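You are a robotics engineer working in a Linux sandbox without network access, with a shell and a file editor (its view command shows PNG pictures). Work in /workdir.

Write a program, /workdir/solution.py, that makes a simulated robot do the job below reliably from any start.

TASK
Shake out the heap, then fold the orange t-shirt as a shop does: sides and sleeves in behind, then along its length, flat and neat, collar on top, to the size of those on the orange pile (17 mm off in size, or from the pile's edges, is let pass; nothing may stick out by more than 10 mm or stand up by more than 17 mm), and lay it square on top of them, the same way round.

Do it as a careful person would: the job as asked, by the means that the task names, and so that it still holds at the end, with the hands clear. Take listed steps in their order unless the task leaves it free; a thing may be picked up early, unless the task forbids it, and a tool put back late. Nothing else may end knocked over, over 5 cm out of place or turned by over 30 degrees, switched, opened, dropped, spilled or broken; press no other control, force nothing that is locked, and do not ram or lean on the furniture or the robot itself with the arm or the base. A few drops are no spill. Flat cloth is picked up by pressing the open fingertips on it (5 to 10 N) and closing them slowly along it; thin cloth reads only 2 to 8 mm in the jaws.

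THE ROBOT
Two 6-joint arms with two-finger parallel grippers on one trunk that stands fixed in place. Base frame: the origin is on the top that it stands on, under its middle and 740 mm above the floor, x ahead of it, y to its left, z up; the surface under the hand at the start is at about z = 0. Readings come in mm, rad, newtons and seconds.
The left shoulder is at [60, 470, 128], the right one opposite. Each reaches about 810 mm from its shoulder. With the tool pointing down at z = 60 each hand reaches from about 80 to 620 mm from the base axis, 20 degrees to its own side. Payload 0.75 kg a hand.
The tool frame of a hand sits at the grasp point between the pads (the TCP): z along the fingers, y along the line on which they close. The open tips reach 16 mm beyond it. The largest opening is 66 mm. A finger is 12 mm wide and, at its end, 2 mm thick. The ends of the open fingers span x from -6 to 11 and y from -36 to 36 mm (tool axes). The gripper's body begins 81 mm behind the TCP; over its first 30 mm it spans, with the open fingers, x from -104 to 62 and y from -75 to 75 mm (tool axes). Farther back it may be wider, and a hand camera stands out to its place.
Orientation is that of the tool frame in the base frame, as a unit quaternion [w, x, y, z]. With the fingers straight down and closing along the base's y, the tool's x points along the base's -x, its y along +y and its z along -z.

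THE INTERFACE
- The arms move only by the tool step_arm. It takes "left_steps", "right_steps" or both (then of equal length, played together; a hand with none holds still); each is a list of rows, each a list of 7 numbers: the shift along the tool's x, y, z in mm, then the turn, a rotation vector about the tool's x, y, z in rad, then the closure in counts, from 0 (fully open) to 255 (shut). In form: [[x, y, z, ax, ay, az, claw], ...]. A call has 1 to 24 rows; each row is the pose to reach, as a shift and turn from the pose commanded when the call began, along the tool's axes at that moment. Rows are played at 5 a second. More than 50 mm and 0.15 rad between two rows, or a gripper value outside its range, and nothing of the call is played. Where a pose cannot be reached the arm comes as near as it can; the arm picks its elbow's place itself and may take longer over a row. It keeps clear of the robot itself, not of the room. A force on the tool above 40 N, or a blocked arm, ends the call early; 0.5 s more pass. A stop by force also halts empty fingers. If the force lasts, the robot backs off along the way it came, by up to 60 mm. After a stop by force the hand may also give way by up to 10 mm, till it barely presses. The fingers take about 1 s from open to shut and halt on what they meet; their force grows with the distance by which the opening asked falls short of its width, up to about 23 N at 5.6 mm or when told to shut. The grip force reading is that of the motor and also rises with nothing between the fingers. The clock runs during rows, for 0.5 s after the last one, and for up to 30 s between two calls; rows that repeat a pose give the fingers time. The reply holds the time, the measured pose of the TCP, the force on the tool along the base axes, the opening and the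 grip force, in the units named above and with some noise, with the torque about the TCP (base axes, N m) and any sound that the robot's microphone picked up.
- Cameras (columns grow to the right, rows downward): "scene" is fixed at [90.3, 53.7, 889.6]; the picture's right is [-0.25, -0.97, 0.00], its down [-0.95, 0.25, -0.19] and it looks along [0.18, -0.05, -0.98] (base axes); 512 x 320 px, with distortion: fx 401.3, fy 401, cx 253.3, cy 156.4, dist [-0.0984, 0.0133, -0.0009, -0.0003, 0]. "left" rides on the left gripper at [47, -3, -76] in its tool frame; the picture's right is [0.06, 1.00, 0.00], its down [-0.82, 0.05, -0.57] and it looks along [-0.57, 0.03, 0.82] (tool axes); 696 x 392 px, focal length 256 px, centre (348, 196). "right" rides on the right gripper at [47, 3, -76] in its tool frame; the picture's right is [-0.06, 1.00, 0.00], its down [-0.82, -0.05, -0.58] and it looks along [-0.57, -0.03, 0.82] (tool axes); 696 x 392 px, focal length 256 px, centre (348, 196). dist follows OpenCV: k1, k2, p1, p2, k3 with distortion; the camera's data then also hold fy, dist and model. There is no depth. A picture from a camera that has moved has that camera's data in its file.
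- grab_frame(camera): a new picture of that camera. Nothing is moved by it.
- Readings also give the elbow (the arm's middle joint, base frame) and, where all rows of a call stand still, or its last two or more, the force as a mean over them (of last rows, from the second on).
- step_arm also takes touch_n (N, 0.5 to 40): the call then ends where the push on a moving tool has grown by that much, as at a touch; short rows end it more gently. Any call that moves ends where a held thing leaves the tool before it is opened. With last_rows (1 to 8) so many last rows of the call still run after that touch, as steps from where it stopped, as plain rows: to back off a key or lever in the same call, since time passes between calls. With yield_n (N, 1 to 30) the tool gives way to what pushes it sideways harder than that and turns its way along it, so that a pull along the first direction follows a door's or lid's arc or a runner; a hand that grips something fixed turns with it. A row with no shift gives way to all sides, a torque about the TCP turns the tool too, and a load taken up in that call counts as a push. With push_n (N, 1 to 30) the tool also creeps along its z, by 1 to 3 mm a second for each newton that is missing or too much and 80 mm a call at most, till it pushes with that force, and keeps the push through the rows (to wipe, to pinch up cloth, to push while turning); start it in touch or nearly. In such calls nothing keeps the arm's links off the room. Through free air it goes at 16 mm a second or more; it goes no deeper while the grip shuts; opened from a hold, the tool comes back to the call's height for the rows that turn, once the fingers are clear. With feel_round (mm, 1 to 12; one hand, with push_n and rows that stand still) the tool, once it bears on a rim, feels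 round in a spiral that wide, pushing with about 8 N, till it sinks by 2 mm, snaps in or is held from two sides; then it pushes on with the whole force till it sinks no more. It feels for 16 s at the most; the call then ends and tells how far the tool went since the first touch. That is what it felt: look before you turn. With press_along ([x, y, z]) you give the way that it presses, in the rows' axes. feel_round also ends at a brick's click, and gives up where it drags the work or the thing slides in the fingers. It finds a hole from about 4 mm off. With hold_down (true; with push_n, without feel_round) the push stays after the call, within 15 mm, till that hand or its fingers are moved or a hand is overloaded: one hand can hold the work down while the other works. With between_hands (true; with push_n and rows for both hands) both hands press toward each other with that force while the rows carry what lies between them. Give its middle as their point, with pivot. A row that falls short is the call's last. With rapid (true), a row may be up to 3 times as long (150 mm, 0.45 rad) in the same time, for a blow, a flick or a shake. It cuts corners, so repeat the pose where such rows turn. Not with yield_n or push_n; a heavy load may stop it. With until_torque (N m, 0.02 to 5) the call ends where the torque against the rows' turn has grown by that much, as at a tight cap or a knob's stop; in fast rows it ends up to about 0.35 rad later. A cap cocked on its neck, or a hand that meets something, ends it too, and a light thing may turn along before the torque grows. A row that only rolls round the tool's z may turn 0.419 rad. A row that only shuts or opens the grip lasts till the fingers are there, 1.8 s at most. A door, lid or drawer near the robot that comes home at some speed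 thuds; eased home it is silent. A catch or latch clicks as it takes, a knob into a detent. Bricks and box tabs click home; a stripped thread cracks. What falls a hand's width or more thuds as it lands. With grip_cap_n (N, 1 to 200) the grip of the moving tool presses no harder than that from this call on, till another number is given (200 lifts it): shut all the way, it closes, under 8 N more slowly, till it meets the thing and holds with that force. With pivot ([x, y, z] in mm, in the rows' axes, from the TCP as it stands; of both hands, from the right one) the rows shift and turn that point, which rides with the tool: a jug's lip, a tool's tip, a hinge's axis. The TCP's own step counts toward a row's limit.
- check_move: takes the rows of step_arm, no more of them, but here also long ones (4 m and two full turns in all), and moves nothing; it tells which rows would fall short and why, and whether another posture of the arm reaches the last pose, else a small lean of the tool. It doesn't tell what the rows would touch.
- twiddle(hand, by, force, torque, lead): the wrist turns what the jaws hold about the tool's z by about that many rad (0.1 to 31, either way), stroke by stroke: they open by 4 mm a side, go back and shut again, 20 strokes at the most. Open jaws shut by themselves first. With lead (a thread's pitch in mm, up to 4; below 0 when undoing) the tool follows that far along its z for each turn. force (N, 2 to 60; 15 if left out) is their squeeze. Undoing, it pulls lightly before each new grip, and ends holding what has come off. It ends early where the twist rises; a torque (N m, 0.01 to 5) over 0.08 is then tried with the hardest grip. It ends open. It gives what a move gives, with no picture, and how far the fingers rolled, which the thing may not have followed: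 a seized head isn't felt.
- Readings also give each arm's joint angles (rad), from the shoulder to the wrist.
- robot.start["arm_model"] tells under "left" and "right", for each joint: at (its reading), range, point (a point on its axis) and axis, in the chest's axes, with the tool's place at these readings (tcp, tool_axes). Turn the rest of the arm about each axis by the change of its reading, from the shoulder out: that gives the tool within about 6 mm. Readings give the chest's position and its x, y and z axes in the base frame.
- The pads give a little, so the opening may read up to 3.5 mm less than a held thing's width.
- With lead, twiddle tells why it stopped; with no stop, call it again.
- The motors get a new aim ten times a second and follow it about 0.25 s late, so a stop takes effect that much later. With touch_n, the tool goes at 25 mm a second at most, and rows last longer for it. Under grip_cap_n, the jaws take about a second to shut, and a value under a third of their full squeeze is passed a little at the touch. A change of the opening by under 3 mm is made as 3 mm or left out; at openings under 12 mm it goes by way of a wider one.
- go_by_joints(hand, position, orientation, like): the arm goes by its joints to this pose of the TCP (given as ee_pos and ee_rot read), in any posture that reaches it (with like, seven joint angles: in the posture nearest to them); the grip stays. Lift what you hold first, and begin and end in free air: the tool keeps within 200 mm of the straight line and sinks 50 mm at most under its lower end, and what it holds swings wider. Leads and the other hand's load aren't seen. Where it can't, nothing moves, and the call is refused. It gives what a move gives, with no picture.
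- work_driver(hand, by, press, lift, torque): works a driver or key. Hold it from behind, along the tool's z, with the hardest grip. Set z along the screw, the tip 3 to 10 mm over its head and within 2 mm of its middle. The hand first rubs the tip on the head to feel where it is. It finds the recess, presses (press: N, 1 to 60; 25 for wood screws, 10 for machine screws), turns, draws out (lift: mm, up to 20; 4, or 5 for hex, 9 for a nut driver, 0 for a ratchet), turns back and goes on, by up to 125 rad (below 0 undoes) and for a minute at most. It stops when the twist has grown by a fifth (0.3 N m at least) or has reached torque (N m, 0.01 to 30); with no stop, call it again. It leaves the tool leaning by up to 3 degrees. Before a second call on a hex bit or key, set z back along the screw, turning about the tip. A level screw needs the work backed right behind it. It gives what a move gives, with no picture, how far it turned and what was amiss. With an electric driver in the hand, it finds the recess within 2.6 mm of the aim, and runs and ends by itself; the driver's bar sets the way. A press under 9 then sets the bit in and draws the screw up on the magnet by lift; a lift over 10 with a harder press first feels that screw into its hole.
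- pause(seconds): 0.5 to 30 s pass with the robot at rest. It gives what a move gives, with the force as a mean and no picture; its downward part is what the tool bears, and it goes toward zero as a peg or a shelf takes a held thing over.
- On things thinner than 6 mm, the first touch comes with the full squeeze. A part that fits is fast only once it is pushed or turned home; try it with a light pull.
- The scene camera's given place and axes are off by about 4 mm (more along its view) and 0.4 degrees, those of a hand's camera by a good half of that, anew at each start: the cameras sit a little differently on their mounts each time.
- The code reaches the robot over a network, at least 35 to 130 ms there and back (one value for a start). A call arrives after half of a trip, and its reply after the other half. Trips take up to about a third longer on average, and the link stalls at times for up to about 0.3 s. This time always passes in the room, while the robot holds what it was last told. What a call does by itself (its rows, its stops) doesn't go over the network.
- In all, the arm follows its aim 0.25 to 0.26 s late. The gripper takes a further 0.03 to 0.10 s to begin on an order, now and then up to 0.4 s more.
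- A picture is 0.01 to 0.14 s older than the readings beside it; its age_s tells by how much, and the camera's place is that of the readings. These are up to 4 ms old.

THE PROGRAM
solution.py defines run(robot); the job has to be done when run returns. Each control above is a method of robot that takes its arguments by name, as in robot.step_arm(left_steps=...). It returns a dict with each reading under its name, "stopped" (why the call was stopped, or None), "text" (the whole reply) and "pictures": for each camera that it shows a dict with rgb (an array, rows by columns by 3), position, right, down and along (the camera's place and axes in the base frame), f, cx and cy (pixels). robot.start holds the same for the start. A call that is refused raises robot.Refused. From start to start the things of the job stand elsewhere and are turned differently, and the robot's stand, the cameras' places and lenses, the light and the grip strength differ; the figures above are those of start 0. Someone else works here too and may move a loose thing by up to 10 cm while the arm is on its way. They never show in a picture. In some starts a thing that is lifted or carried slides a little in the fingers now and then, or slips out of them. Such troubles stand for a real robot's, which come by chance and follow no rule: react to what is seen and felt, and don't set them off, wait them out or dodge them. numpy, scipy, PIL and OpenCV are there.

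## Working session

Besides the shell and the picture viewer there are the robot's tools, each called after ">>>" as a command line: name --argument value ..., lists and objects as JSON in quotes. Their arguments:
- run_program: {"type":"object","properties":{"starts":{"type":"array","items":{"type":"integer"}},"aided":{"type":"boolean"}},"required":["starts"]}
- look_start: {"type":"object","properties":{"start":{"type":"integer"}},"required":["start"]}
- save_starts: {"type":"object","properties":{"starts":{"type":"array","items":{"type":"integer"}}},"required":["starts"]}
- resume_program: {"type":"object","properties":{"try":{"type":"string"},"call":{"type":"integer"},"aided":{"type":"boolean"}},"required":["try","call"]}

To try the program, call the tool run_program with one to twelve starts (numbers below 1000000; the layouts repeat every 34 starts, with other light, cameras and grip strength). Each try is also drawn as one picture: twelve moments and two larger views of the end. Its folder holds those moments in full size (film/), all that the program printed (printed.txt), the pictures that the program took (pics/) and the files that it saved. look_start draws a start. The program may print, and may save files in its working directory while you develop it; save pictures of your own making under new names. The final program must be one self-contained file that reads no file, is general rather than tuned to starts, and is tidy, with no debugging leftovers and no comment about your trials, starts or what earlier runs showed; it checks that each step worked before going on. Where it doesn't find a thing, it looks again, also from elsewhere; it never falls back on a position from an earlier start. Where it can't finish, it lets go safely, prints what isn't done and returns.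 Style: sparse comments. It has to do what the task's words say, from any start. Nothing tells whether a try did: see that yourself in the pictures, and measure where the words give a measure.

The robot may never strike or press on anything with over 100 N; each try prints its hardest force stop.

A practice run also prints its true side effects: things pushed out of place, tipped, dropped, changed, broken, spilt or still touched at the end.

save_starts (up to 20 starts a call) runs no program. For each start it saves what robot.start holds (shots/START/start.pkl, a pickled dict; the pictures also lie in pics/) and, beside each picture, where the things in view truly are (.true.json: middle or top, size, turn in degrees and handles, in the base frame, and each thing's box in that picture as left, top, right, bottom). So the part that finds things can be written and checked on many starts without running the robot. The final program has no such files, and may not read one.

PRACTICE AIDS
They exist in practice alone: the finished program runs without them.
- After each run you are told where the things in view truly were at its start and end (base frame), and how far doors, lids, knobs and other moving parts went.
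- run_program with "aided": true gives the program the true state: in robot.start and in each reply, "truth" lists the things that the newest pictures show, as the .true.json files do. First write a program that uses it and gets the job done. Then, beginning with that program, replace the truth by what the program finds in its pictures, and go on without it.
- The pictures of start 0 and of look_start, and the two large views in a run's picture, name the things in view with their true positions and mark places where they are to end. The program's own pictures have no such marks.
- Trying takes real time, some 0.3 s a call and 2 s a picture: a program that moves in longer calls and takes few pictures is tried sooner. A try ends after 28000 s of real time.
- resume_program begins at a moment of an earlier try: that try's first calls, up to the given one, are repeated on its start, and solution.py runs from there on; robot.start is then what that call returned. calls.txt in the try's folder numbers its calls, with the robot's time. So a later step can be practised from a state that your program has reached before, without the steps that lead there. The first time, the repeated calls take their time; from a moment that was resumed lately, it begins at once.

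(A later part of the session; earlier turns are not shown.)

```bash
cd /workdir && sed -n 1,330p g/f_job.py
```

```text
def line_sites(hem, seam, u):
    return {"right": Site(hem, u, pitch=0.1, width=50, skew=0.2), "left": Site(seam, -u, pitch=0.1, width=50, skew=0.2)}


def flap_sites(hem, cuff, v):
    return {"right": Site(hem, -v, 1), "left": Site(cuff, -v, -1)}


def shoulder_sites(hands, points, u):
    """The grips at the far and the near shoulder, for the hands in that order."""
    return {h: Site(p, -u, SIDE[h], 0.4 if hands == HANDS else -0.3, width=VAR["width"], lean=0.12) for h, p in zip(hands, points)}


def fold_site(F, facing, lean=0.3, z=0.0):
    return Site(F.origin, F.u, facing, width=56, lean=lean, z=z)


def route(F, goal, via=None, lead=None, n=60):
    """The frames by which a folded shirt, towed by its fold, gets from F to the goal; its axle runs along a Bezier curve."""
    start, end = F.at(AXLE, 0), goal.at(AXLE, 0)
    span = norm(end - start)[..., None]
    lead = span / 4 if lead is None else lead
    points = np.stack(np.broadcast_arrays(start, start - np.minimum(span / 4, 50) * F.u, (start + end) / 2 + (0 if via is None else via), end + lead * goal.u, end))
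    t = np.linspace(0, 1, n + 1)[:, None]

    def bezier(P):
        k = np.arange(len(P))
        return np.tensordot([math.comb(k[-1], i) for i in k] * t**k * (1 - t) ** k[::-1], P, 1)

    return Frame(bezier(points), angle_of(bezier(np.diff(points, axis=0))) + math.pi / 2).moved(-AXLE)


def spaced(path):
    """The frames of a route, some 25 mm of the hand's way apart."""
    way = np.cumsum(norm(np.diff(path.origin, axis=0)))
    picks = np.searchsorted(way, np.linspace(0, way[-1], 2 + int(way[-1] / 25))[1:] - 1e-6) + 1
    return [Frame(path.origin[k], path.yaw[k]) for k in picks]


class Job(Hands):
    """The steps of the task. Left and right are swapped if need be, so that the pile always lies to the left."""

    def overhead(self, h, point):
        """A picture from the hand's camera, held over a point with the fingers swung out of its view."""
        yaw, pitch, z = (a.ravel() for a in np.meshgrid(np.arange(-2.4, 1.3, 0.3), (-0.8, -0.6, -0.4), (380, 420, 460)))
        R, out = tool(yaw * SIDE[h], pitch), point - SHOULDER[h][:2]
        point = point - unit(out) * max(norm(out) - 500, 0)
        tips = np.column_stack([np.tile(point, (len(z), 1)), z]) - R @ EYE
        P = self.room.best({h: (tips, R, 40 * (pitch + 0.8) + 0.1 * (460 - z) + 4 * abs(yaw + 0.9))}, via=())[h].but(grip=OPEN)
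        self.travel({h: P}, {h: P, "n": 2})
        return Picture(self.picture(h))

    def survey(self):
        self.park()
        pictures = [Picture(self.picture("scene"))]
        pile = spot_pile(pictures)
        for x, h in itertools.product((120, 330), HANDS):
            if not pile:
                pictures.append(self.overhead(h, vec(x, 230 * SIDE[h])))
                self.park()
                pile = spot_pile(pictures)
        if seen(pile, "the pile").origin[1] < 0:
            self.mirror()
            pile = Frame(pile.origin * (1, -1), -pile.yaw)
        self.scene = Picture(self.picture("scene"))
        self.room.limit, self.room.wall = find_limit(self.scene) or find_limit(self.overhead("right", vec(420, -150))) or (560, True)
        self.find_pile(pile)
        log("room", self.room.limit, self.room.wall, "mirrored", self.flip[1] < 0)  # DEBUG

    def find_pile(self, guess):
        """Finds the pile from above with a hand's camera and, where it shows, in the scene camera's picture."""
        self.park()
        above = self.overhead("left", guess.origin)
        pile = seen(spot_pile([above]), "the pile")
        if self.room.pile:
            pile = fit_pile(above, Frame(pile.origin, guess.yaw + wrap(4 * (pile.yaw - guess.yaw)) / 4))[0]
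        else:
            pile = toward_collar(above, fit_pile(above, pile)[0])
        self.room.pile, self.from_above = pile, (guess.origin, pile)
        self.park()
        fitted, share = fit_pile(Picture(self.picture("scene")), pile)
        if share > 0.5 and norm(fitted.origin - pile.origin) < 60:
            self.room.pile = fitted
        log("pile hand", pile.origin.round(), round(pile.yaw, 3), "scene", fitted.origin.round(), round(fitted.yaw, 3), round(share, 2))  # DEBUG

    def cost(self, F, cloth, *pairs, weight=1.0):
        """How badly the frames F suit cloth at these (s, t) and these pairs of ways, given in their axes."""
        room, total = self.room, 0
        for s, t in cloth:
            P = F.at(s, t)
            total += 0.5 * (15 - room.free(P)).clip(0) + 0.5 * (12 - room.off_board(P)).clip(0)
            total += 15 * (1 - np.mean([self.scene.at(P + by, 0, "seen") for by in (30 * X, -30 * X, 30 * Y, -30 * Y)], 0))
        for pair in pairs:
            ways = {h: w.ways(3, 5) if isinstance(w, Site) else w for h, w in pair.items()}
            total += weight * room.strain(ways, F, via=()).min((-1, -2))
        return total

    def plan(self):
        """Chooses where the shirt is laid down after each of its three hangs."""
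        def across(lean, *tips):
            return {h: leanings(vec(*tip), swung(tool(-SIDE[h] * math.pi / 2, 0.3), X, lean)) for h, tip in zip(HANDS, tips)}

        far_half = [HEM, CUFF, SEAM, COLLAR, ARMPIT, NAPE, (CUFF + SEAM) / 2, (SEAM + COLLAR) / 2, vec(280, 0)]
        line = line_sites(vec(91, 0), vec(91, 412), Y)
        self.shaken_at = self.room.place(lambda F: self.cost(
            F, [(105, 20), (160, 90), (40, 90), (0, -10), (230, 160)], across(0, (248, 230, 160), (248, -230, 160)),
            {"right": Site(vec(60, 95), heading(0.34), 1)}) + 0.15 * self.cost(F, [(-176, 140), (-200, 250)]), vec(215, -150), 0.35)
        self.spread_at = self.room.place(lambda F: self.cost(
            F, far_half + [p * (1, -1) for p in far_half] + [(450, 91), (-40, -143), (350, -255)], line,
            across(0, (-235, 290, 14), (-143, 0, 14)), across(0, (-250, 330, 24), (-143, -30, 24))) + self.cost(
            F, [], across(0.9, (250, 300, 470), (250, 0, 450)), weight=0.2), vec(310, -340), 0.1)
        self.folded_at = self.room.place(lambda F: self.cost(
            F, far_half + [(s, -92) for s in (-30, 100, 330, 415, 450)] + [(450, 75), (450, 0)], flap_sites(vec(154, 17), CUFF[::-1], X),
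            across(0.4, (-92, 430, 12), (-92, -15, 12))) + self.cost(
            F, [], across(0.6, (245, 400, 350), (245, 15, 350)), line, weight=0.2) + self.third_costs(F, (190, 260)).min((0, 1)),
            vec(270, -350), 0.1)

    def third_costs(self, F, drags):
        """How badly a strip at F suits the third fold, by the order of the hands and by how far it is first drawn along."""
        def held(sites, s, z):
            return {h: leanings(vec(site.edge[0], s, z), edge_tool(-math.pi / 2, site.facing, 0, site.pitch), 0.3, 0.9) for h, site in sites.items()}

        costs = []
        for hands in (HANDS, HANDS[::-1]):
            sites = shoulder_sites(hands, (vec(75, 423), vec(-75, 423)), Y)
            grips = self.cost(F, [], sites)
            costs.append([grips + 0.02 * drag + self.cost(F.moved(drag), [(190, t) for t in (-92, 0, 92)] + [(215, 0)], held(sites, -30, 20))
                          + self.cost(F.moved(drag), [], held(sites, 280, 200), weight=0.5) for drag in drags])
        return np.array(costs)

    def look(self, z=4.0, hands=HANDS):
        """The map and outline of the shirt; a hand's camera adds what the scene camera cannot show."""
        self.park(hands)
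        view = Map([Picture(self.picture("scene"))], z, self.room.pile)
        outline = view.outline(vec(280, -80), 480)
        for h in hands[::-1]:
            if outline is None:
                hidden = vec(330, 150 * SIDE[h])[None]
            else:
                hidden = outline[~np.all([view.shows(outline + 9 * d) for d in (X, Y, -X, -Y)], 0)]
            if outline is None or (len(hidden) > 25 and len(hands) == 2):
                point = hidden[len(hidden) // 2]
                h = "left" if point[1] > 0 else "right"
                log("    hidden", point.round())  # DEBUG
                view.add(self.overhead(h, np.minimum(point, (self.room.limit - 110, 999))), point)
                outline = view.outline(vec(280, -80), 480)
        return view, seen(outline, "the shirt")

    def farthest_out(self, F, t, *stations):
        """The hands' distance from the frame's axis, cut down to what their reach and the table's end allow."""
        end = min(self.room.limit + (-35 if self.room.wall else 25), 630)
        while t > 150 and any(F.at(s, t)[0] > end or norm(xyz(F.at(s, t), z) - SHOULDER[h]) > 790 for h, (s, z) in zip(HANDS, stations)):
            t -= 5
        return t

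    def shake_out(self):
        """Lifts the heap by its farthest ends, shakes it and lays it down; the left hand keeps its end."""
        view, outline = self.look(8)
        tag("heap")  # DEBUG
        ends, sites = sorted(farthest_ends(outline), key=lambda p: -p[1]), {}
        for h, p, q in zip(HANDS, ends, ends[::-1]):
            middle = corner(view, p)
            inward = unit(unit(middle - p) + unit(q - p))
            sites[h] = Site(middle - 18 * inward, inward, pitch=0.3, depth=18, skew=0.7)
        self.grab(view, sites, 70)
        F = self.shaken_at

        def pair(centre, apart, z):
            return {h: self.aim(h, xyz(centre + SIDE[h] * apart / 2 * F.u, z), tool(F.yaw - 1.5 * SIDE[h], 0.6)) for h in HANDS}

        middle, top = np.mean(ends, 0), F.at(34, 103)
        forward = np.clip(200 - middle[0], 0, 150) * X
        self.move({h: self.aim(h, self.cmd[h].tip + xyz(forward, 60), self.cmd[h].R) for h in HANDS},
                  pair((middle + forward + top) / 2, max(300, norm(ends[0] - ends[1])), 260), pair(top, 400, 400), pair(top, 460, 410))
        self.shake((0, 0, -70), (0, 0, 0), (0, 0, -70))
        self.move(*[pair(F.at(0, t), 460, z) for t, z in ((-15, 350), (-5, 315), (136, 216), (248, 160))])
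        self.holding.discard("right")
        self.move({"right": self.cmd["right"].but(grip=OPEN, by=xyz(-3 * F.u, 3))})

    def spread(self):
        """Takes the hem's corner under the held cuff, shakes the shirt between the two and lays it out flat."""
        view, outline = self.look(hands=("right",))
        tag("dropped")  # DEBUG
        s, t = self.shaken_at.of(outline)
        tip = outline[np.argmax(0.5 * s - t)]
        n = turned(unit(corner(view, tip, 60) - tip), math.pi / 4)
        hem, out = seen(view.edge(tip - 45 * left_of(n) + 30 * n, -n, 30, 70), "the hem")
        side = seen(view.rim(hem - 14 * out, -left_of(out), 90), "the hem's corner")
        self.grab(view, {"right": Site(side + 14 * out + 16 * left_of(out), -out, 1)}, 40)
        F = self.spread_at

        def hang(s, hem, cuff, lean=0.0, pitch=0.3, apart=312):
            span = math.sqrt(apart**2 - norm(vec(*hem) - cuff) ** 2)
            return {"right": self.aim("right", xyz(F.at(s, hem[0]), hem[1]), swung(edge_tool(F.yaw + math.pi / 2, 1, 0.5 + pitch), F.v, lean)),
                    "left": self.aim("left", xyz(F.at(s + span, cuff[0]), cuff[1]), swung(tool(F.yaw - math.pi / 2, pitch), F.v, lean))}

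        self.move(hang(0, (-60, 220), (60, 260), apart=295), hang(-45, (20, 505), (20, 419), pitch=0.5))
        self.shake(*[xyz(k * 50 * F.v, -10) for k in (-1, 1, -1, 1)], *[(0, 0, z) for z in (0, -90, 0, -90)])
        far, tilt = self.farthest_out(F, 270, (305, 460), (0, 470)), 0.3
        z, rise = 425 + 150 * tilt, 312 * math.sin(0.27 - tilt)
        self.move(hang(0, (far, z), (far, z + rise), 0.5), *[
            hang(0, (far - (far + 143) * k**0.85, (z - 20) * (1 - k) + 14), (far - (far + 235) * k**0.85, (z - 20 + rise) * (1 - k) + 14),
                 0.5 * (1 - k), 0.3 * (1 - k), 312 - 8 * k) for k in np.linspace(0.1, 1, 7)])
        self.release({"right": -F.u, "left": unit(F.u - 0.5 * F.v)}, 26)

    def flat_shirt(self, guess):
        """Looks at the shirt laid out. Gives its map, outline, a frame on its far side and the collar's far point."""
        view, outline = self.look()
        F, fit = fit_shirt(view, guess)
        tag("flat")  # DEBUG
        log("fit", round(fit, 2), F.origin.round(), round(F.yaw, 2))  # DEBUG
        if fit < 0.55:
            raise Failed("the shirt does not lie spread out")
        side, out = seen(view.edge(F.at(120, 100), F.v, 85, 110), "the shirt's side")
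        G = Frame(side, angle_of(out))
        return view, outline, G, collar_point(outline, G, -103)

    def turn_over(self, view, G, collar):
        """Lifts the shirt by the line of the first fold and lays it on its other face, the side and sleeve on top."""
        inside = -G.of(collar)[1]
        t = 48 - inside if 94 < inside < 112 else -55
        hem, seam = (seen(view.rim(G.at(s, t), k * G.u, 220), "the shirt's end") for s, k in ((0, -1), (180, 1)))
        log("line", round(t), "collar", round(inside), "length", round(norm(hem - seam)))  # DEBUG
        self.grab(view, line_sites(hem, seam, G.u), 40)
        F, apart = self.folded_at, self.stretch(415)

        def line(s, t, z, lean):
            return {h: self.aim(h, xyz(F.at(s + apart * (h == "left"), t), z), swung(tool(F.yaw - SIDE[h] * math.pi / 2, 0.3), F.v, lean))
                    for h in HANDS}

        self.move(line(-10, 60, 400, 0))
        self.shake((0, 0, -70), (0, 0, 0), (0, 0, -70))
        far = self.farthest_out(F, 245, (400, 350), (0, 350))
        self.move(line(15, far - 5, 370, 0.3), line(15, far, 335, 0.3),
                  *[line(15, far - (far + 77) * k**0.85, 320 * (1 - k) + 26, 0.3 + 0.2 * k) for k in np.linspace(0.1, 1, 6)])
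        self.settle({h: xyz(self.cmd[h].tip[:2] - 15 * F.v, 9) for h in HANDS})
        self.release({h: SIDE[h] * F.u for h in HANDS}, 34)

    def first_fold(self):
        """Turns the shirt over until it lies face down with its near side folded in."""
        view, outline, G, collar = self.flat_shirt(self.spread_at)
        face_up = neckline(view, collar, G) > 0.02
        log("neckline", round(neckline(view, collar, G), 4))  # DEBUG
        for _ in range(4):
            self.turn_over(view, G, collar)
            view, outline, G, collar = self.flat_shirt(self.folded_at)
            # The sleeve folded in may hide the neckline, so what showed before the turn counts as well.
            face_up = not face_up or neckline(view, collar, G) > 0.025
            log("neckline", round(neckline(view, collar, G), 4))  # DEBUG
            if not face_up:
                return view, outline
        raise Failed("the shirt does not come to lie face down")

    def second_fold(self, view, outline):
        """Folds the far side and sleeve in. Gives a frame on the middle line of the strip."""
        near, out = seen(view.edge(self.folded_at.at(205, -30), -self.folded_at.v, 160, 130), "the first fold")
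        F = Frame(near, angle_of(-out))
        cuff = outline[np.argmax(F.of(outline)[1])]
        hem = seen(view.edge(F.at(-100, 190), -F.u, 30, 170), "the hem")
        side = seen(view.edge(hem[0] + 60 * F.u, F.v, 45, 130), "the shirt's side")
        cuff = seen(view.rim(cuff - VAR["cuff"] * F.u - 60 * F.v, F.v, 80), "the cuff")
        sites = flap_sites(meet(hem, side) + 17 * F.u, cuff - 2 * F.v, F.v)
        log("hem corner", round(F.of(sites["right"].edge)[1]), "cuff", round(F.of(cuff)[1]))  # DEBUG
        grips = self.grab(view, sites, 25)
        starts, ends = {h: edge - depth * F.v for h, (edge, depth) in grips.items()}, {}
        for h, taken_up, down in (("right", 26, 0), ("left", *VAR["sleeve"])):
            ends[h] = grips[h][0] - (2 * (F.of(sites[h].edge)[1] - WIDTH) - taken_up) * F.v - down * F.u

        def arc(h, a):
            z = 16 + 10 * a / math.pi + 0.8 * (norm(ends[h] - starts[h]) / 2 - 10) * math.sin(a)
            return self.aim(h, xyz(starts[h] + (ends[h] - starts[h]) * (1 - math.cos(a)) / 2, z),
                            edge_tool(F.yaw + math.pi, -SIDE[h], 0.15 - 0.7 * a / math.pi, 0.1))

        self.move(*[{h: arc(h, a) for h in HANDS} for a in np.linspace(0.13, 0.93, 7) * math.pi])
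        self.settle({"right": xyz(ends["right"], 12), "left": xyz(ends["left"], 22)})
        self.release({h: -F.v for h in HANDS}, 32, 30)
        return Frame(F.at(0, WIDTH / 2), F.yaw)

    def measure(self, F, half, z):
        """Looks at the folded shirt round F. Gives its map, a frame in the middle of the end away from the collar, its length and width."""
        view, outline = self.look(z)
        far, near = (seen(view.edge(F.origin, k * F.v, half, 150), "a side of the shirt") for k in (1, -1))
        middle = (far[0] + near[0]) / 2, unit(far[1] - near[1])
        end = seen(view.edge(middle[0], -left_of(middle[1]), 60, 300), "the end of the shirt")
        F = Frame(meet(end, middle), angle_of(middle[1]))
        return view, F, F.of(outline)[0].max(), (far[0] - near[0]) @ F.v

    def corners(self, view, F, s, way, inset):
        """The points, `inset` from the far and the near side, of the end that lies the given way from `s`."""
        sides = (seen(view.edge(F.at(s, 0), k * F.v, 25, 150), "a side of the shirt")[0] - k * inset * F.v for k in (1, -1))
        return [seen(view.rim(p, way * F.u, 110), "a corner of the shirt") for p in sides]

    def third_fold(self, F):
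        """Draws the strip along by its shoulders and folds them over onto the hem. Gives a frame in the middle, u toward the collar."""
        view, F, length, width = self.measure(F, 150, 7)
        tag("strip")  # DEBUG
        drags = np.arange(130, 311, 20)
        costs = self.third_costs(Frame(F.origin[None], vec(F.yaw)), drags)[..., 0]
        order, k = np.unravel_index(costs.argmin(), costs.shape)
        log("strip", round(length), round(width), "order", order, "drag", drags[k], "cost", round(costs.min()))  # DEBUG
        sites = shoulder_sites(HANDS[::1 - 2 * order], self.corners(view, F, length - 65, 1, VAR["inset"]), F.u)
        held = {h: F.of(edge - depth * F.u - self.offset[h]) for h, (edge, depth) in self.grab(view, sites).items()}
        grip = np.mean([s for s, _ in held.values()])
        log("held", np.round(list(held.values())).tolist())  # DEBUG

        def shoulders(G, s, z, over=0.0, lean=0.2):
            return {h: self.aim(h, xyz(G.at(s + (m - grip) * (1 - 2 * over), t + np.sign(t)) + self.offset[h], z),
                                edge_tool(G.yaw - math.pi / 2, sites[h].facing, lean, sites[h].pitch)) for h, (m, t) in held.items()}

        ahead = grip - 110 + drags[k]
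        self.move(shoulders(F, max(ahead - 70, grip - 30), 120), shoulders(F, ahead, 200))
        G = follow(view, Map([Picture(self.picture("scene"))], 7), *(F.moved(s, 0, math.pi) for s in (0, drags[k]))).moved(0, 0, -math.pi)
        tag("dragged")  # DEBUG
        log("moved", np.round(F.of(G.origin)), round(G.yaw - F.yaw, 3))  # DEBUG
        fold = length - LENGTH - VAR["roll"]
        flap = grip - fold - 41
        self.move(shoulders(G, fold + 60, 190, lean=0.1), *[
            shoulders(G, fold - flap * math.sin(a) ** VAR["arc"], 28 + (flap - 10) * math.cos(a) ** VAR["arc"], math.sin(a), -0.5 * math.sin(a))
            for a in (0, 0.35, 0.65, 0.9, 1.15, 1.4)])
        self.settle({h: P.tip for h, P in shoulders(G, fold - flap, 20, 1).items()})
        snap(self, "folded")  # DEBUG
        self.release({h: -G.u for h in HANDS}, VAR["open"], 36)
        return G.moved(fold - LENGTH / 2, 0, math.pi)

    def place(self, length):
        """The frame of a folded shirt that lies square on the pile."""
        return Frame(self.room.pile.at(0, 5 - length / 2), self.room.pile.yaw - math.pi / 2)
```

```bash
cd /workdir && sed -n 330,700p g/f_job.py
```

```text
    def plan_tow(self, F, home):
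        """Chooses the curve to the last straight run, that run's length, and which way the hand faces."""
        room, offsets = self.room, np.arange(-300, 301, 75)
        run, lead, x, y = (a.ravel() for a in np.meshgrid((80, 120, 170, 230, 300), (30, 90, 160), offsets, offsets))
        via = np.column_stack([x, y])
        path = route(F, home.moved(run), via, lead[:, None], 20)
        turn, step = wrap(np.diff(path.yaw, axis=0)), norm(np.diff(path.at(AXLE, 0), axis=0))
        left = run + np.cumsum(step[::-1], 0)[::-1]
        cost = 0.02 * left[0] + (abs(turn) * (8 + 30 * np.exp(-left / AXLE)) + 300 * turn**2 / (step + 40 * abs(turn))).sum(0)
        sides = np.array([path.at(s, t) for s in (0, 100, 210) for t in (-95, 95)])
        askew = (room.off_board(sides) < 0).mean(0) * abs(wrap(path.yaw - home.yaw))
        cost += 1.5 * (-room.free(sides, 75)).clip(0).max((0, 1)) + VAR["askew"] * askew.max(0)
        costs, rest = [], home.moved(np.multiply.outer((0.5, 0), run))
        path = Frame(np.concatenate([path.origin, rest.origin]), np.concatenate([path.yaw, np.full((2, len(run)), home.yaw)]))
        for facing in (1, -1):
            roll = np.unwrap(wrap(path.yaw + (1 - facing) * math.pi / 2 - angle_of(path.origin - SHOULDER["left"][:2])), axis=0)
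            hand = leanings(vec(0, 20, 70), edge_tool(math.pi / 2, facing, 0.3), 0.3, 0.3)
            strain = room.strain({"left": hand}, Frame(path.origin[::2], path.yaw[::2]), ()).min((-1, -2))
            costs.append(cost + strain.max(0) + 200 * (abs(roll).max(0) - 2.65).clip(0))
        facing, k = np.unravel_index(np.argmin(costs), (2, len(run)))
        log("tow run", run[k], "lead", lead[k], "via", via[k], "facing", facing, "cost", round(np.min(costs)))  # DEBUG
        JOB.append((F, home, run[k], via[k], lead[k]))  # DEBUG
        return (via[k], lead[k]), run[k], 1 - 2 * facing

    def sight(self, h, pose):
        """Holds the empty hand over this pose at the pile; gives by how much its camera sees the pile shifted."""
        pile, near = self.room.pile, pose.tip[:2]
        self.hover({h: pose.but(grip=OPEN)}, 34)
        shift = fit_pile(Picture(self.picture(h)), pile, near)[0].at(*pile.of(near)) - near
        self.rise([h])
        log("    sight", pose.tip.round(), shift.round())  # DEBUG
        return shift

    def trailing(self, G, length, width):
        """The frame of the shirt in tow, put right by where the scene camera shows the sides of its collar end."""
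        s = length - 50
        view = Map([Picture(self.picture("scene"))], self.room.surface(G.at(s, 0)) + 14)
        tag("towing")  # DEBUG
        sides = [view.edge(G.at(s, 0), k * G.v, 12, 160) for k in (1, -1)]
        t = [G.of(side[0])[1] for side in sides if side]
        log("    tail", np.round(t), "frame", G.origin.round(), round(G.yaw, 3))  # DEBUG
        if len(t) < 2 or abs(t[0] - t[1] - width) > 25:
            return G
        return G.moved(0, 0, -np.mean(t) / s)

    def tow(self, F):
        """Takes the folded shirt by the middle of its fold and draws it up onto the pile from the collar's end."""
        h, room = "left", self.room
        self.find_pile(room.pile)
        view, F, length, width = self.measure(F, 60, 15)
        tag("stack")  # DEBUG
        log("stack", round(length), round(width), F.origin.round(), round(F.yaw, 2))  # DEBUG
        home = self.place(length)
        curve, run, facing = self.plan_tow(F, home)
        shift = self.sight(h, room.best({h: fold_site(home, facing, VAR["lay"], PILE_TOP).ways()})[h])
        view, F, length, width = self.measure(F.moved(length / 2), 60, 15)
        tag("ready")  # DEBUG
        middle = np.mean([F.of(seen(view.edge(F.at(45, 0), k * F.v, 20, 150), "a side of the shirt")[0])[1] for k in (1, -1)])
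        edge, depth = self.grab(view, {h: fold_site(F.moved(0, middle), facing)}, 25)[h]
        hitch, R = (depth, F.of(edge - self.offset[h])[1] - middle), spin("ZY", -F.yaw, 0) @ self.cmd[h].R
        height = VAR["low"]

        def pose(G, z, lean=0.0):
            return {h: self.aim(h, xyz(G.at(*hitch) + shift, z), swung(spin("ZY", G.yaw, 0) @ R, G.u, lean))}

        for stop in (run, *(s for s in (160, 80) if s < run - 50), 0):
            legs, sag = [], np.clip(self.cmd[h].tip[2] - self.tip(h)[2], 0, 20)
            for G in spaced(route(F, home.moved(stop), *curve)):
                height = max(height, np.interp(room.off_board(G.at(0, vec(-95, 0, 95))).min(), (20, 80), (VAR["high"], 0)))
                up = 1 if stop else min(norm(G.origin - home.origin) / 70, 1)
                legs.append(pose(G, up * (height + sag) + (1 - up) * (PILE_TOP + 24), (1 - up) * (VAR["lay"] - 0.3)))
            if curve:
                legs.insert(0, {h: Pose(xyz(self.cmd[h].tip, legs[0][h].tip[2]), self.cmd[h].R)})
            self.move(*legs)
            if stop:
                F, curve = self.trailing(Frame(G.origin + self.tip(h)[:2] - legs[-1][h].tip[:2], G.yaw), length, width), ()
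        self.settle({h: xyz(legs[-1][h].tip, PILE_TOP + 17)})
        snap(self, "landed", h)  # DEBUG
        self.laid = True
        self.release({h: -home.u}, VAR["free"], 34)

    def inspect(self):
        """Looks at the pile from above. Gives how far anything stands out over each of its four edges."""
        self.park()
        snap(self, "laid")  # DEBUG
        point, pile = self.from_above
        outline = seen(Map([self.overhead("left", point)], PILE_TOP + 12).outline(pile.origin, 380), "the pile")
        over = [((outline - pile.at(0, 5)) @ d).max() - size / 2 for d, size in zip((pile.u, pile.v, -pile.u, -pile.v), (*FOLDED[::-1],) * 2)]
        log("over", np.round(over))  # DEBUG
        self.park()
        snap(self, "end")  # DEBUG
        return over

    def put_down(self):
        """Lowers whatever the hands hold, lets go of it and clears them away."""
        hands, self.holding = [h for h in self.holding if self.opening(h) >= 1.2], set()
        low = {h: self.aim(h, xyz(self.cmd[h].tip, min(self.cmd[h].tip[2], 95)), self.cmd[h].R) for h in hands}
        if low:
            self.go(self.room.apart(low))
        self.go({**{h: self.cmd[h].but(grip=OPEN) for h in HANDS}, "n": 3})
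        self.rise(HANDS)
        with contextlib.suppress(Failed):
            self.park()


def run(robot):
    job = Job(robot)
    begin(robot, job)  # DEBUG
    try:
        job.survey()
        job.plan()
    except Failed as trouble:
        print(f"Nothing is done: {trouble}.")
        return
    for _ in range(VAR["rounds"]):
        try:
            job.shake_out()
            job.spread()
            strip = job.second_fold(*job.first_fold())
            job.tow(job.third_fold(strip))
            job.inspect()
            return
        except (Failed, robot.Refused) as trouble:
            print(f"Trouble: {trouble}.")
            log("TROUBLE", trouble)  # DEBUG
            job.put_down()
            if job.now["time"] > 100:  # DEBUG
                break  # DEBUG
            if job.laid:
                break
    print("Not done: the shirt does not lie neatly folded on the pile.")
```

```bash
cd /workdir && cat g/b_see.py g/c_find.py
```

```text
def project(cam, P):
    P = P - cam["position"]
    z = np.maximum(P @ cam["along"], 1e-3)
    x, y = P @ cam["right"] / z, P @ cam["down"] / z
    if cam.get("dist") is not None:
        k1, k2, p1, p2, k3 = cam["dist"]
        r2 = np.minimum(x * x + y * y, 2.0)
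        g = 1 + r2 * (k1 + r2 * (k2 + r2 * k3))
        x, y = x * g + 2 * p1 * x * y + p2 * (r2 + 2 * x * x), y * g + p1 * (r2 + 2 * y * y) + 2 * p2 * x * y
    return np.stack([cam["f"] * x + cam["cx"], cam.get("fy", cam["f"]) * y + cam["cy"]], -1)


def patch(centre, radius, res=2.0, yaw=0.0):
    """A square grid of table points; its first index runs along `yaw`, its second to the left of that."""
    k = np.arange(-radius, radius + res / 2, res)
    return centre + k[:, None, None] * heading(yaw) + k[None, :, None] * left_of(heading(yaw))


def depth_in(P, centre, yaw, size):
    """How far points lie inside a rectangle; negative outside it."""
    d = heading(yaw)
    a, b = size[0] / 2 - abs((P - centre) @ d), size[1] / 2 - abs((P - centre) @ left_of(d))
    return np.where((a < 0) & (b < 0), -np.hypot(a, b), np.minimum(a, b))


def climb(score, start, steps, rounds=5):
    """Pattern search for the maximum of `score`."""
    x, best = np.array(start, float), score(np.array(start, float))
    for steps in np.multiply.outer(0.5 ** np.arange(rounds), np.diag(steps)):
        for _ in range(12):
            value, y = max(((score(x + s), x + s) for s in (*steps, *-steps)), key=lambda o: o[0])
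            if value <= best:
                break
            best, x = value, y
    return x, best


class Picture:
    """A camera picture sorted into layers: +1 where orange (or blue), -1 where not, 0 where the robot hides it."""

    def __init__(self, cam):
        self.cam = cam
        rgb = cv2.GaussianBlur(cam["rgb"].astype(np.float32), (0, 0), 0.7) + 3
        warm, bright = np.log(rgb[..., 0] / rgb[..., 2]), rgb.max(-1)
        light = np.percentile(bright, 85)
        plain = (bright > 0.45 * light) & (warm > -0.25) & (warm < 0.5)
        warm -= np.median(warm[plain]) if plain.sum() > 500 else 0.1
        orange, blue = np.clip((warm - 0.45) / 0.25, -1, 1), np.clip((-warm - 0.25) / 0.12, -1, 1)
        dark = (bright < 0.36 * light) & (orange < 0.5) & ((blue < 0.5) | (bright < 0.2 * light))
        dark = cv2.dilate(cv2.morphologyEx(dark.astype(np.uint8), cv2.MORPH_OPEN, np.ones((3, 3))), np.ones((5, 5)))
        seen = 1 - dark.astype(np.float32)
        self.layers = {"orange": orange * seen, "blue": blue * seen, "seen": seen, "light": np.log(rgb[..., 0])}

    def at(self, P, z, layer="orange"):
        uv = project(self.cam, np.concatenate([P, np.full(P.shape[:-1] + (1,), z)], -1)).clip(-9, 9999).astype(np.float32)
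        uv = uv.reshape(-1, P.shape[-2] if P.ndim > 1 else 1, 2)
        return cv2.remap(self.layers[layer], uv, None, cv2.INTER_LINEAR).reshape(P.shape[:-1])

    def lifted(self, P, z, to):
        """Where the sight lines to points at height z pass the height `to`."""
        eye = self.cam["position"]
        return eye[:2] + (P - eye[:2]) * (eye[2] - to) / (eye[2] - z)


class Map:
    """Pictures read as one map at height z: +1 on the shirt, -1 off it, 0 where none shows it."""

    def __init__(self, pictures, z=4.0, pile=None):
        self.pictures, self.z, self.pile = list(pictures), z, pile

    def at(self, P, layer="orange"):
        found, unseen = np.zeros(P.shape[:-1], np.float32), np.ones(P.shape[:-1], bool)
        for picture in self.pictures:
            value, seen = picture.at(P, self.z, layer), picture.at(P, self.z, "seen") > 0.99
            if self.pile and layer == "orange":
                size = (self.pile.origin, self.pile.yaw, PILE + 30)
                value[np.maximum(depth_in(P, *size), depth_in(picture.lifted(P, self.z, PILE_TOP), *size)) > 0] = -1
            found[unseen & seen] = value[unseen & seen]
            unseen &= ~seen
        return found

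    def add(self, picture, centre):
        """Adds a hand's picture, its camera turned so that it agrees with the others round `centre`."""
        P, cam = patch(centre, 200, 5.0), picture.cam
        known = self.at(P)

        def agreement(turn):
            Q = Rotation.from_rotvec(turn).as_matrix()
            picture.cam = {**cam, **{k: Q @ cam[k] for k in ("right", "down", "along")}}
            return (picture.at(P, self.z) * known - abs(picture.at(P, self.z) * known)).sum() - 3e3 * turn @ turn

        agreement(climb(agreement, (0, 0, 0), (0.04, 0.04, 0.04))[0])
        self.pictures.append(picture)

    def shows(self, P):
        return self.at(P, "seen") > 0.5

    def rim(self, inside, out, far=120):
        """Where the cloth ends on the way from `inside` along `out`; None if that is not seen."""
        s = self.at(inside + np.arange(0, far, 1.0)[:, None] * out)
        off = np.flatnonzero(np.convolve(s < -0.3, np.ones(6), "valid") == 6)
        on = np.flatnonzero(s[:off[0]] > 0.2) if len(off) else []
        if not len(on) or off[0] - on[-1] > 8:
            return None
        return inside + (on[-1] + off[0]) / 2 * out

    def edge(self, inside, out, half, far=120):
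        """A straight piece of outline as (point, outward normal), sought across +-half; None if not seen."""
        along = left_of(out)
        found = [self.rim(inside + s * along, out, far) for s in np.linspace(-half, half, 21)]
        found = np.array([p - inside for p in found if p is not None]).reshape(-1, 2)
        if len(found) < 8:
            return None
        s, d = found @ along, found @ out
        i, j = np.triu_indices(len(s), 3)
        slope = np.median((d[j] - d[i]) / (s[j] - s[i]))
        return inside + np.median(d - slope * s) * out, unit(out - slope * along)

    def outline(self, centre, radius, res=1.5):
        """The outline of the largest piece of cloth round `centre`; None if there is none."""
        mask = cv2.morphologyEx((self.at(patch(centre, radius, res)) > 0).astype(np.uint8), cv2.MORPH_OPEN, np.ones((3, 3)))
        largest = max(cv2.findContours(mask, cv2.RETR_EXTERNAL, cv2.CHAIN_APPROX_NONE)[0], key=cv2.contourArea, default=None)
        if largest is None or cv2.contourArea(largest) * res**2 < 2500:
            return None
        return largest[:, 0, ::-1] * res - radius + centre


def meet(a, b):
    return np.linalg.solve(np.array([a[1], b[1]]), [a[0] @ a[1], b[0] @ b[1]])


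def shift_between(wide, close, centre, guess, reach=34, radius=70):
    """How far from its place in `wide` the outline round `centre` lies in `close`."""
    near = patch(centre, radius)
    known = (wide.at(near) * np.exp(-norm(near - centre) ** 2 / (2 * 36.0**2))).astype(np.float32)
    shifts, best = patch(vec(0, 0), reach), (-np.inf, guess)
    for yaw in (0, -0.05, 0.05, -0.1, 0.1):
        seen = close.at(patch(centre + guess, radius + reach, yaw=yaw))
        fit = cv2.matchTemplate(seen, known, cv2.TM_CCORR) - cv2.matchTemplate(abs(seen), abs(known), cv2.TM_CCORR)
        fit = fit / (abs(known).sum() + 1) - 2e-5 * norm(shifts) ** 2 - 0.6 * yaw**2
        k = np.unravel_index(fit.argmax(), fit.shape)
        if fit[k] > best[0]:
            best = fit[k], guess + turned(shifts[k], yaw)
    return best[1]


def follow(before, after, F, guess):
    """Where the end of cloth at the origin of F has gone from one map to the next."""
    s, t = np.meshgrid(np.arange(-150, 40, 3.0), np.arange(-130, 131, 3.0))
    known = before.at(F.at(s, t))

    def score(x):
        both = known * after.at(guess.moved(x[0], x[1], x[2] / 100).at(s, t))
        return (both - abs(both)).sum() - 0.02 * (x * x) @ (1, 1, 30)

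    x = climb(score, (0, 0, 0), (12, 12, 6))[0]
    return guess.moved(x[0], x[1], x[2] / 100)


def find_limit(picture):
    """How far ahead the table reaches and whether a wall stands there; None if that is not seen."""
    xs = np.arange(400, 800, 2.0)
    P = np.stack(np.meshgrid(xs, np.arange(-420, 420, 6.0), indexing="ij"), -1)
    bare = (picture.at(P, 0) < -0.99) & (picture.at(P, 0, "blue") < -0.5)
    slope = np.diff(picture.at(P, 0, "light"), axis=0)
    light = np.cumsum([np.median(s[m]) if m.sum() > 5 else 0 for s, m in zip(slope, bare[1:] & bare[:-1])])
    fallen = np.flatnonzero(light[:-18] - light[18:] > 0.15)
    if not len(fallen):
        return None
    k = fallen[0] + 18
    low = k + np.argmin(light[k:k + 12])
    if light[k - 6] - light[k] > 0.12 and light[low:low + 12].max() - light[low] < 0.06:
        return xs[k], False
    return xs[low], True


def spot_pile(pictures):
    """A rough place for the pile, by the blue board under it; None if no board is in view."""
    P, T = patch(vec(200, 0), 700, 6.0), patch(vec(0, 0), 198, 6.0)
    view = Map(pictures, 15)
    orange, blue = view.at(P), view.at(P, "blue")
    bare = ((orange < 0) & (blue < 0)).astype(np.float32)
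    if (blue > 0.5).sum() < 25:
        return None
    best = (0, None)
    for yaw in np.arange(0, math.pi, 0.13):
        board, shirts = (np.clip(depth_in(T, 0, yaw, size) / 6 + 0.5, 0, 1).astype(np.float32) for size in (BOARD, PILE))
        rim, middle, wrong = (cv2.matchTemplate(a, b, cv2.TM_CCORR) for a, b in (
            (blue.clip(0), 2 * board - 3 * shirts), (orange.clip(0), shirts), (bare, board)))
        fit = np.minimum(rim + 0.3 * middle, 4 * np.minimum(rim, middle)) - wrong
        k = np.unravel_index(fit.argmax(), fit.shape)
        if fit[k] > best[0]:
            best = fit[k], Frame(P[k[0] + 33, k[1] + 33], yaw)
    return best[1]


def fit_pile(picture, guess, near=None, trust=1.0):
    """The pile's frame that best explains its silhouette, all round or close to one point, and the share of it seen."""
    P = patch(guess.origin, 200, 2.5) if near is None else patch(near, 110, 2.0)
    P = P[abs(depth_in(picture.lifted(P, 30, 30), guess.origin, guess.yaw, PILE)) < 60]
    weight = 1.0 if near is None else np.exp(-norm(P - near) ** 2 / (2 * 55.0**2))
    seen, levels = picture.at(P[None], 30)[0] * weight, [picture.lifted(P, 30, z) for z in (19, 41)]
    pivot = guess.origin if near is None else near

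    def frame(x):
        return Frame(pivot + x[:2] + turned(guess.origin - pivot, x[2] / 100), guess.yaw + x[2] / 100)

    def score(x):
        F = frame(x)
        depth = np.maximum(*(depth_in(Q, F.origin, F.yaw, PILE) for Q in levels))
        return seen @ np.clip(depth / 4, -1, 1) - 0.02 * trust * (x * x) @ (1, 1, 3)

    F = frame(climb(score, (0, 0, 0), (8, 8, 6))[0])
    rim = abs(depth_in(P, F.origin, F.yaw, PILE)) < 12
    return F, float((picture.at(P[None], 30, "seen")[0][rim] > 0.5).mean()) if rim.any() else 0.0


def toward_collar(picture, pile):
    """The pile's frame with v toward the collar, which is the end that shows dark lines."""
    lines = []
    for F in (pile, Frame(pile.origin, wrap(pile.yaw + math.pi))):
        P = patch(F.at(0, 60), 36, 1.5, F.yaw)
        light = picture.at(P, PILE_TOP, "light")
        light = cv2.GaussianBlur(light, (0, 0), 1.5) - cv2.GaussianBlur(light, (0, 0), 5)
        cloth = cv2.erode(picture.at(P, PILE_TOP), np.ones((17, 17))) > 0.5
        lines.append((light[cloth].std() if cloth.mean() > 0.2 else 0.015, F))
    log("collar lines", [round(float(v), 4) for v, _ in lines])  # DEBUG
    return max(lines, key=lambda o: o[0])[1]


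def farthest_ends(outline):
    hull = cv2.convexHull(outline.astype(np.float32))[:, 0].astype(float)
    i, j = np.unravel_index(norm(hull[:, None] - hull).argmax(), (len(hull),) * 2)
    return hull[i], hull[j]


def corner(view, tip, radius=32):
    """The middle of the cloth round a corner of its outline."""
    P = patch(tip, radius)
    P = P[(view.at(P) > 0) & (norm(P - tip) < radius)]
    return P.mean(0) if len(P) else tip


def fit_shirt(view, guess):
    """The frame (origin in the middle of the hem) that fits the shirt's far half, and how well, up to 1."""
    line = np.array([(0, 0), HEM, ARMPIT, CUFF_LOW, CUFF, SEAM, COLLAR])
    marks, signs = [], []
    for a, b, weight in zip(line, line[1:], (0.7, 1, 0.3, 0.3, 0.5, 1)):
        along = a + np.arange(0, 1, 6 / norm(b - a))[:, None] * (b - a)
        for off in (-26, -14, -5, 5, 14, 26):
            marks.append(along + off * left_of(unit(b - a)))
            signs.append(np.full(len(along), -weight * np.sign(off)))
    marks, signs = np.concatenate(marks), np.concatenate(signs)
    middle = guess.at(200, 120)

    def frame(x):
        return Frame(middle + x[:2] + turned(guess.origin - middle, x[2] / 200), guess.yaw + x[2] / 200)

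    def score(x):
        return view.at(frame(x).at(*marks.T)) @ signs / abs(signs).sum()

    starts = sorted(itertools.product(range(-100, 101, 25), range(-100, 101, 25), range(-120, 121, 30)), key=lambda x: -score(vec(*x)))
    x, fit = max((climb(score, x, (10, 10, 10), 4) for x in starts[:4]), key=lambda o: o[1])
    return frame(x), fit


def collar_point(outline, F, t):
    """The point of the collar that stands out most, looked for about `t` from the frame's axis."""
    s, across = F.of(outline)
    return outline[np.argmax(np.where(abs(across - t) < 32, s + 0.05 * across, -1e9))]


def neckline(view, point, F):
    """How clearly the deep neckline of the shirt's front runs from the collar's far point."""
    best = 0.0
    for skew, depth in itertools.product((-0.15, 0, 0.15), (56, 64, 72)):
        G = Frame(point, F.yaw + skew)
        r, a = np.meshgrid(np.linspace(0.65, 1.4, 26), np.linspace(0.4, 1.15, 16))
        P = G.at(-depth * r * np.sin(a), 56 * (r * np.cos(a) - 1))
        light = cv2.blur(view.at(P, "light"), (3, 3))
        for k in range(9, 16):
            dip = np.minimum(light[:, k - 7:k - 3].max(1), light[:, k + 4:k + 8].max(1)) - light[:, k]
            best = max(best, np.percentile(dip, 25))
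    return best
```

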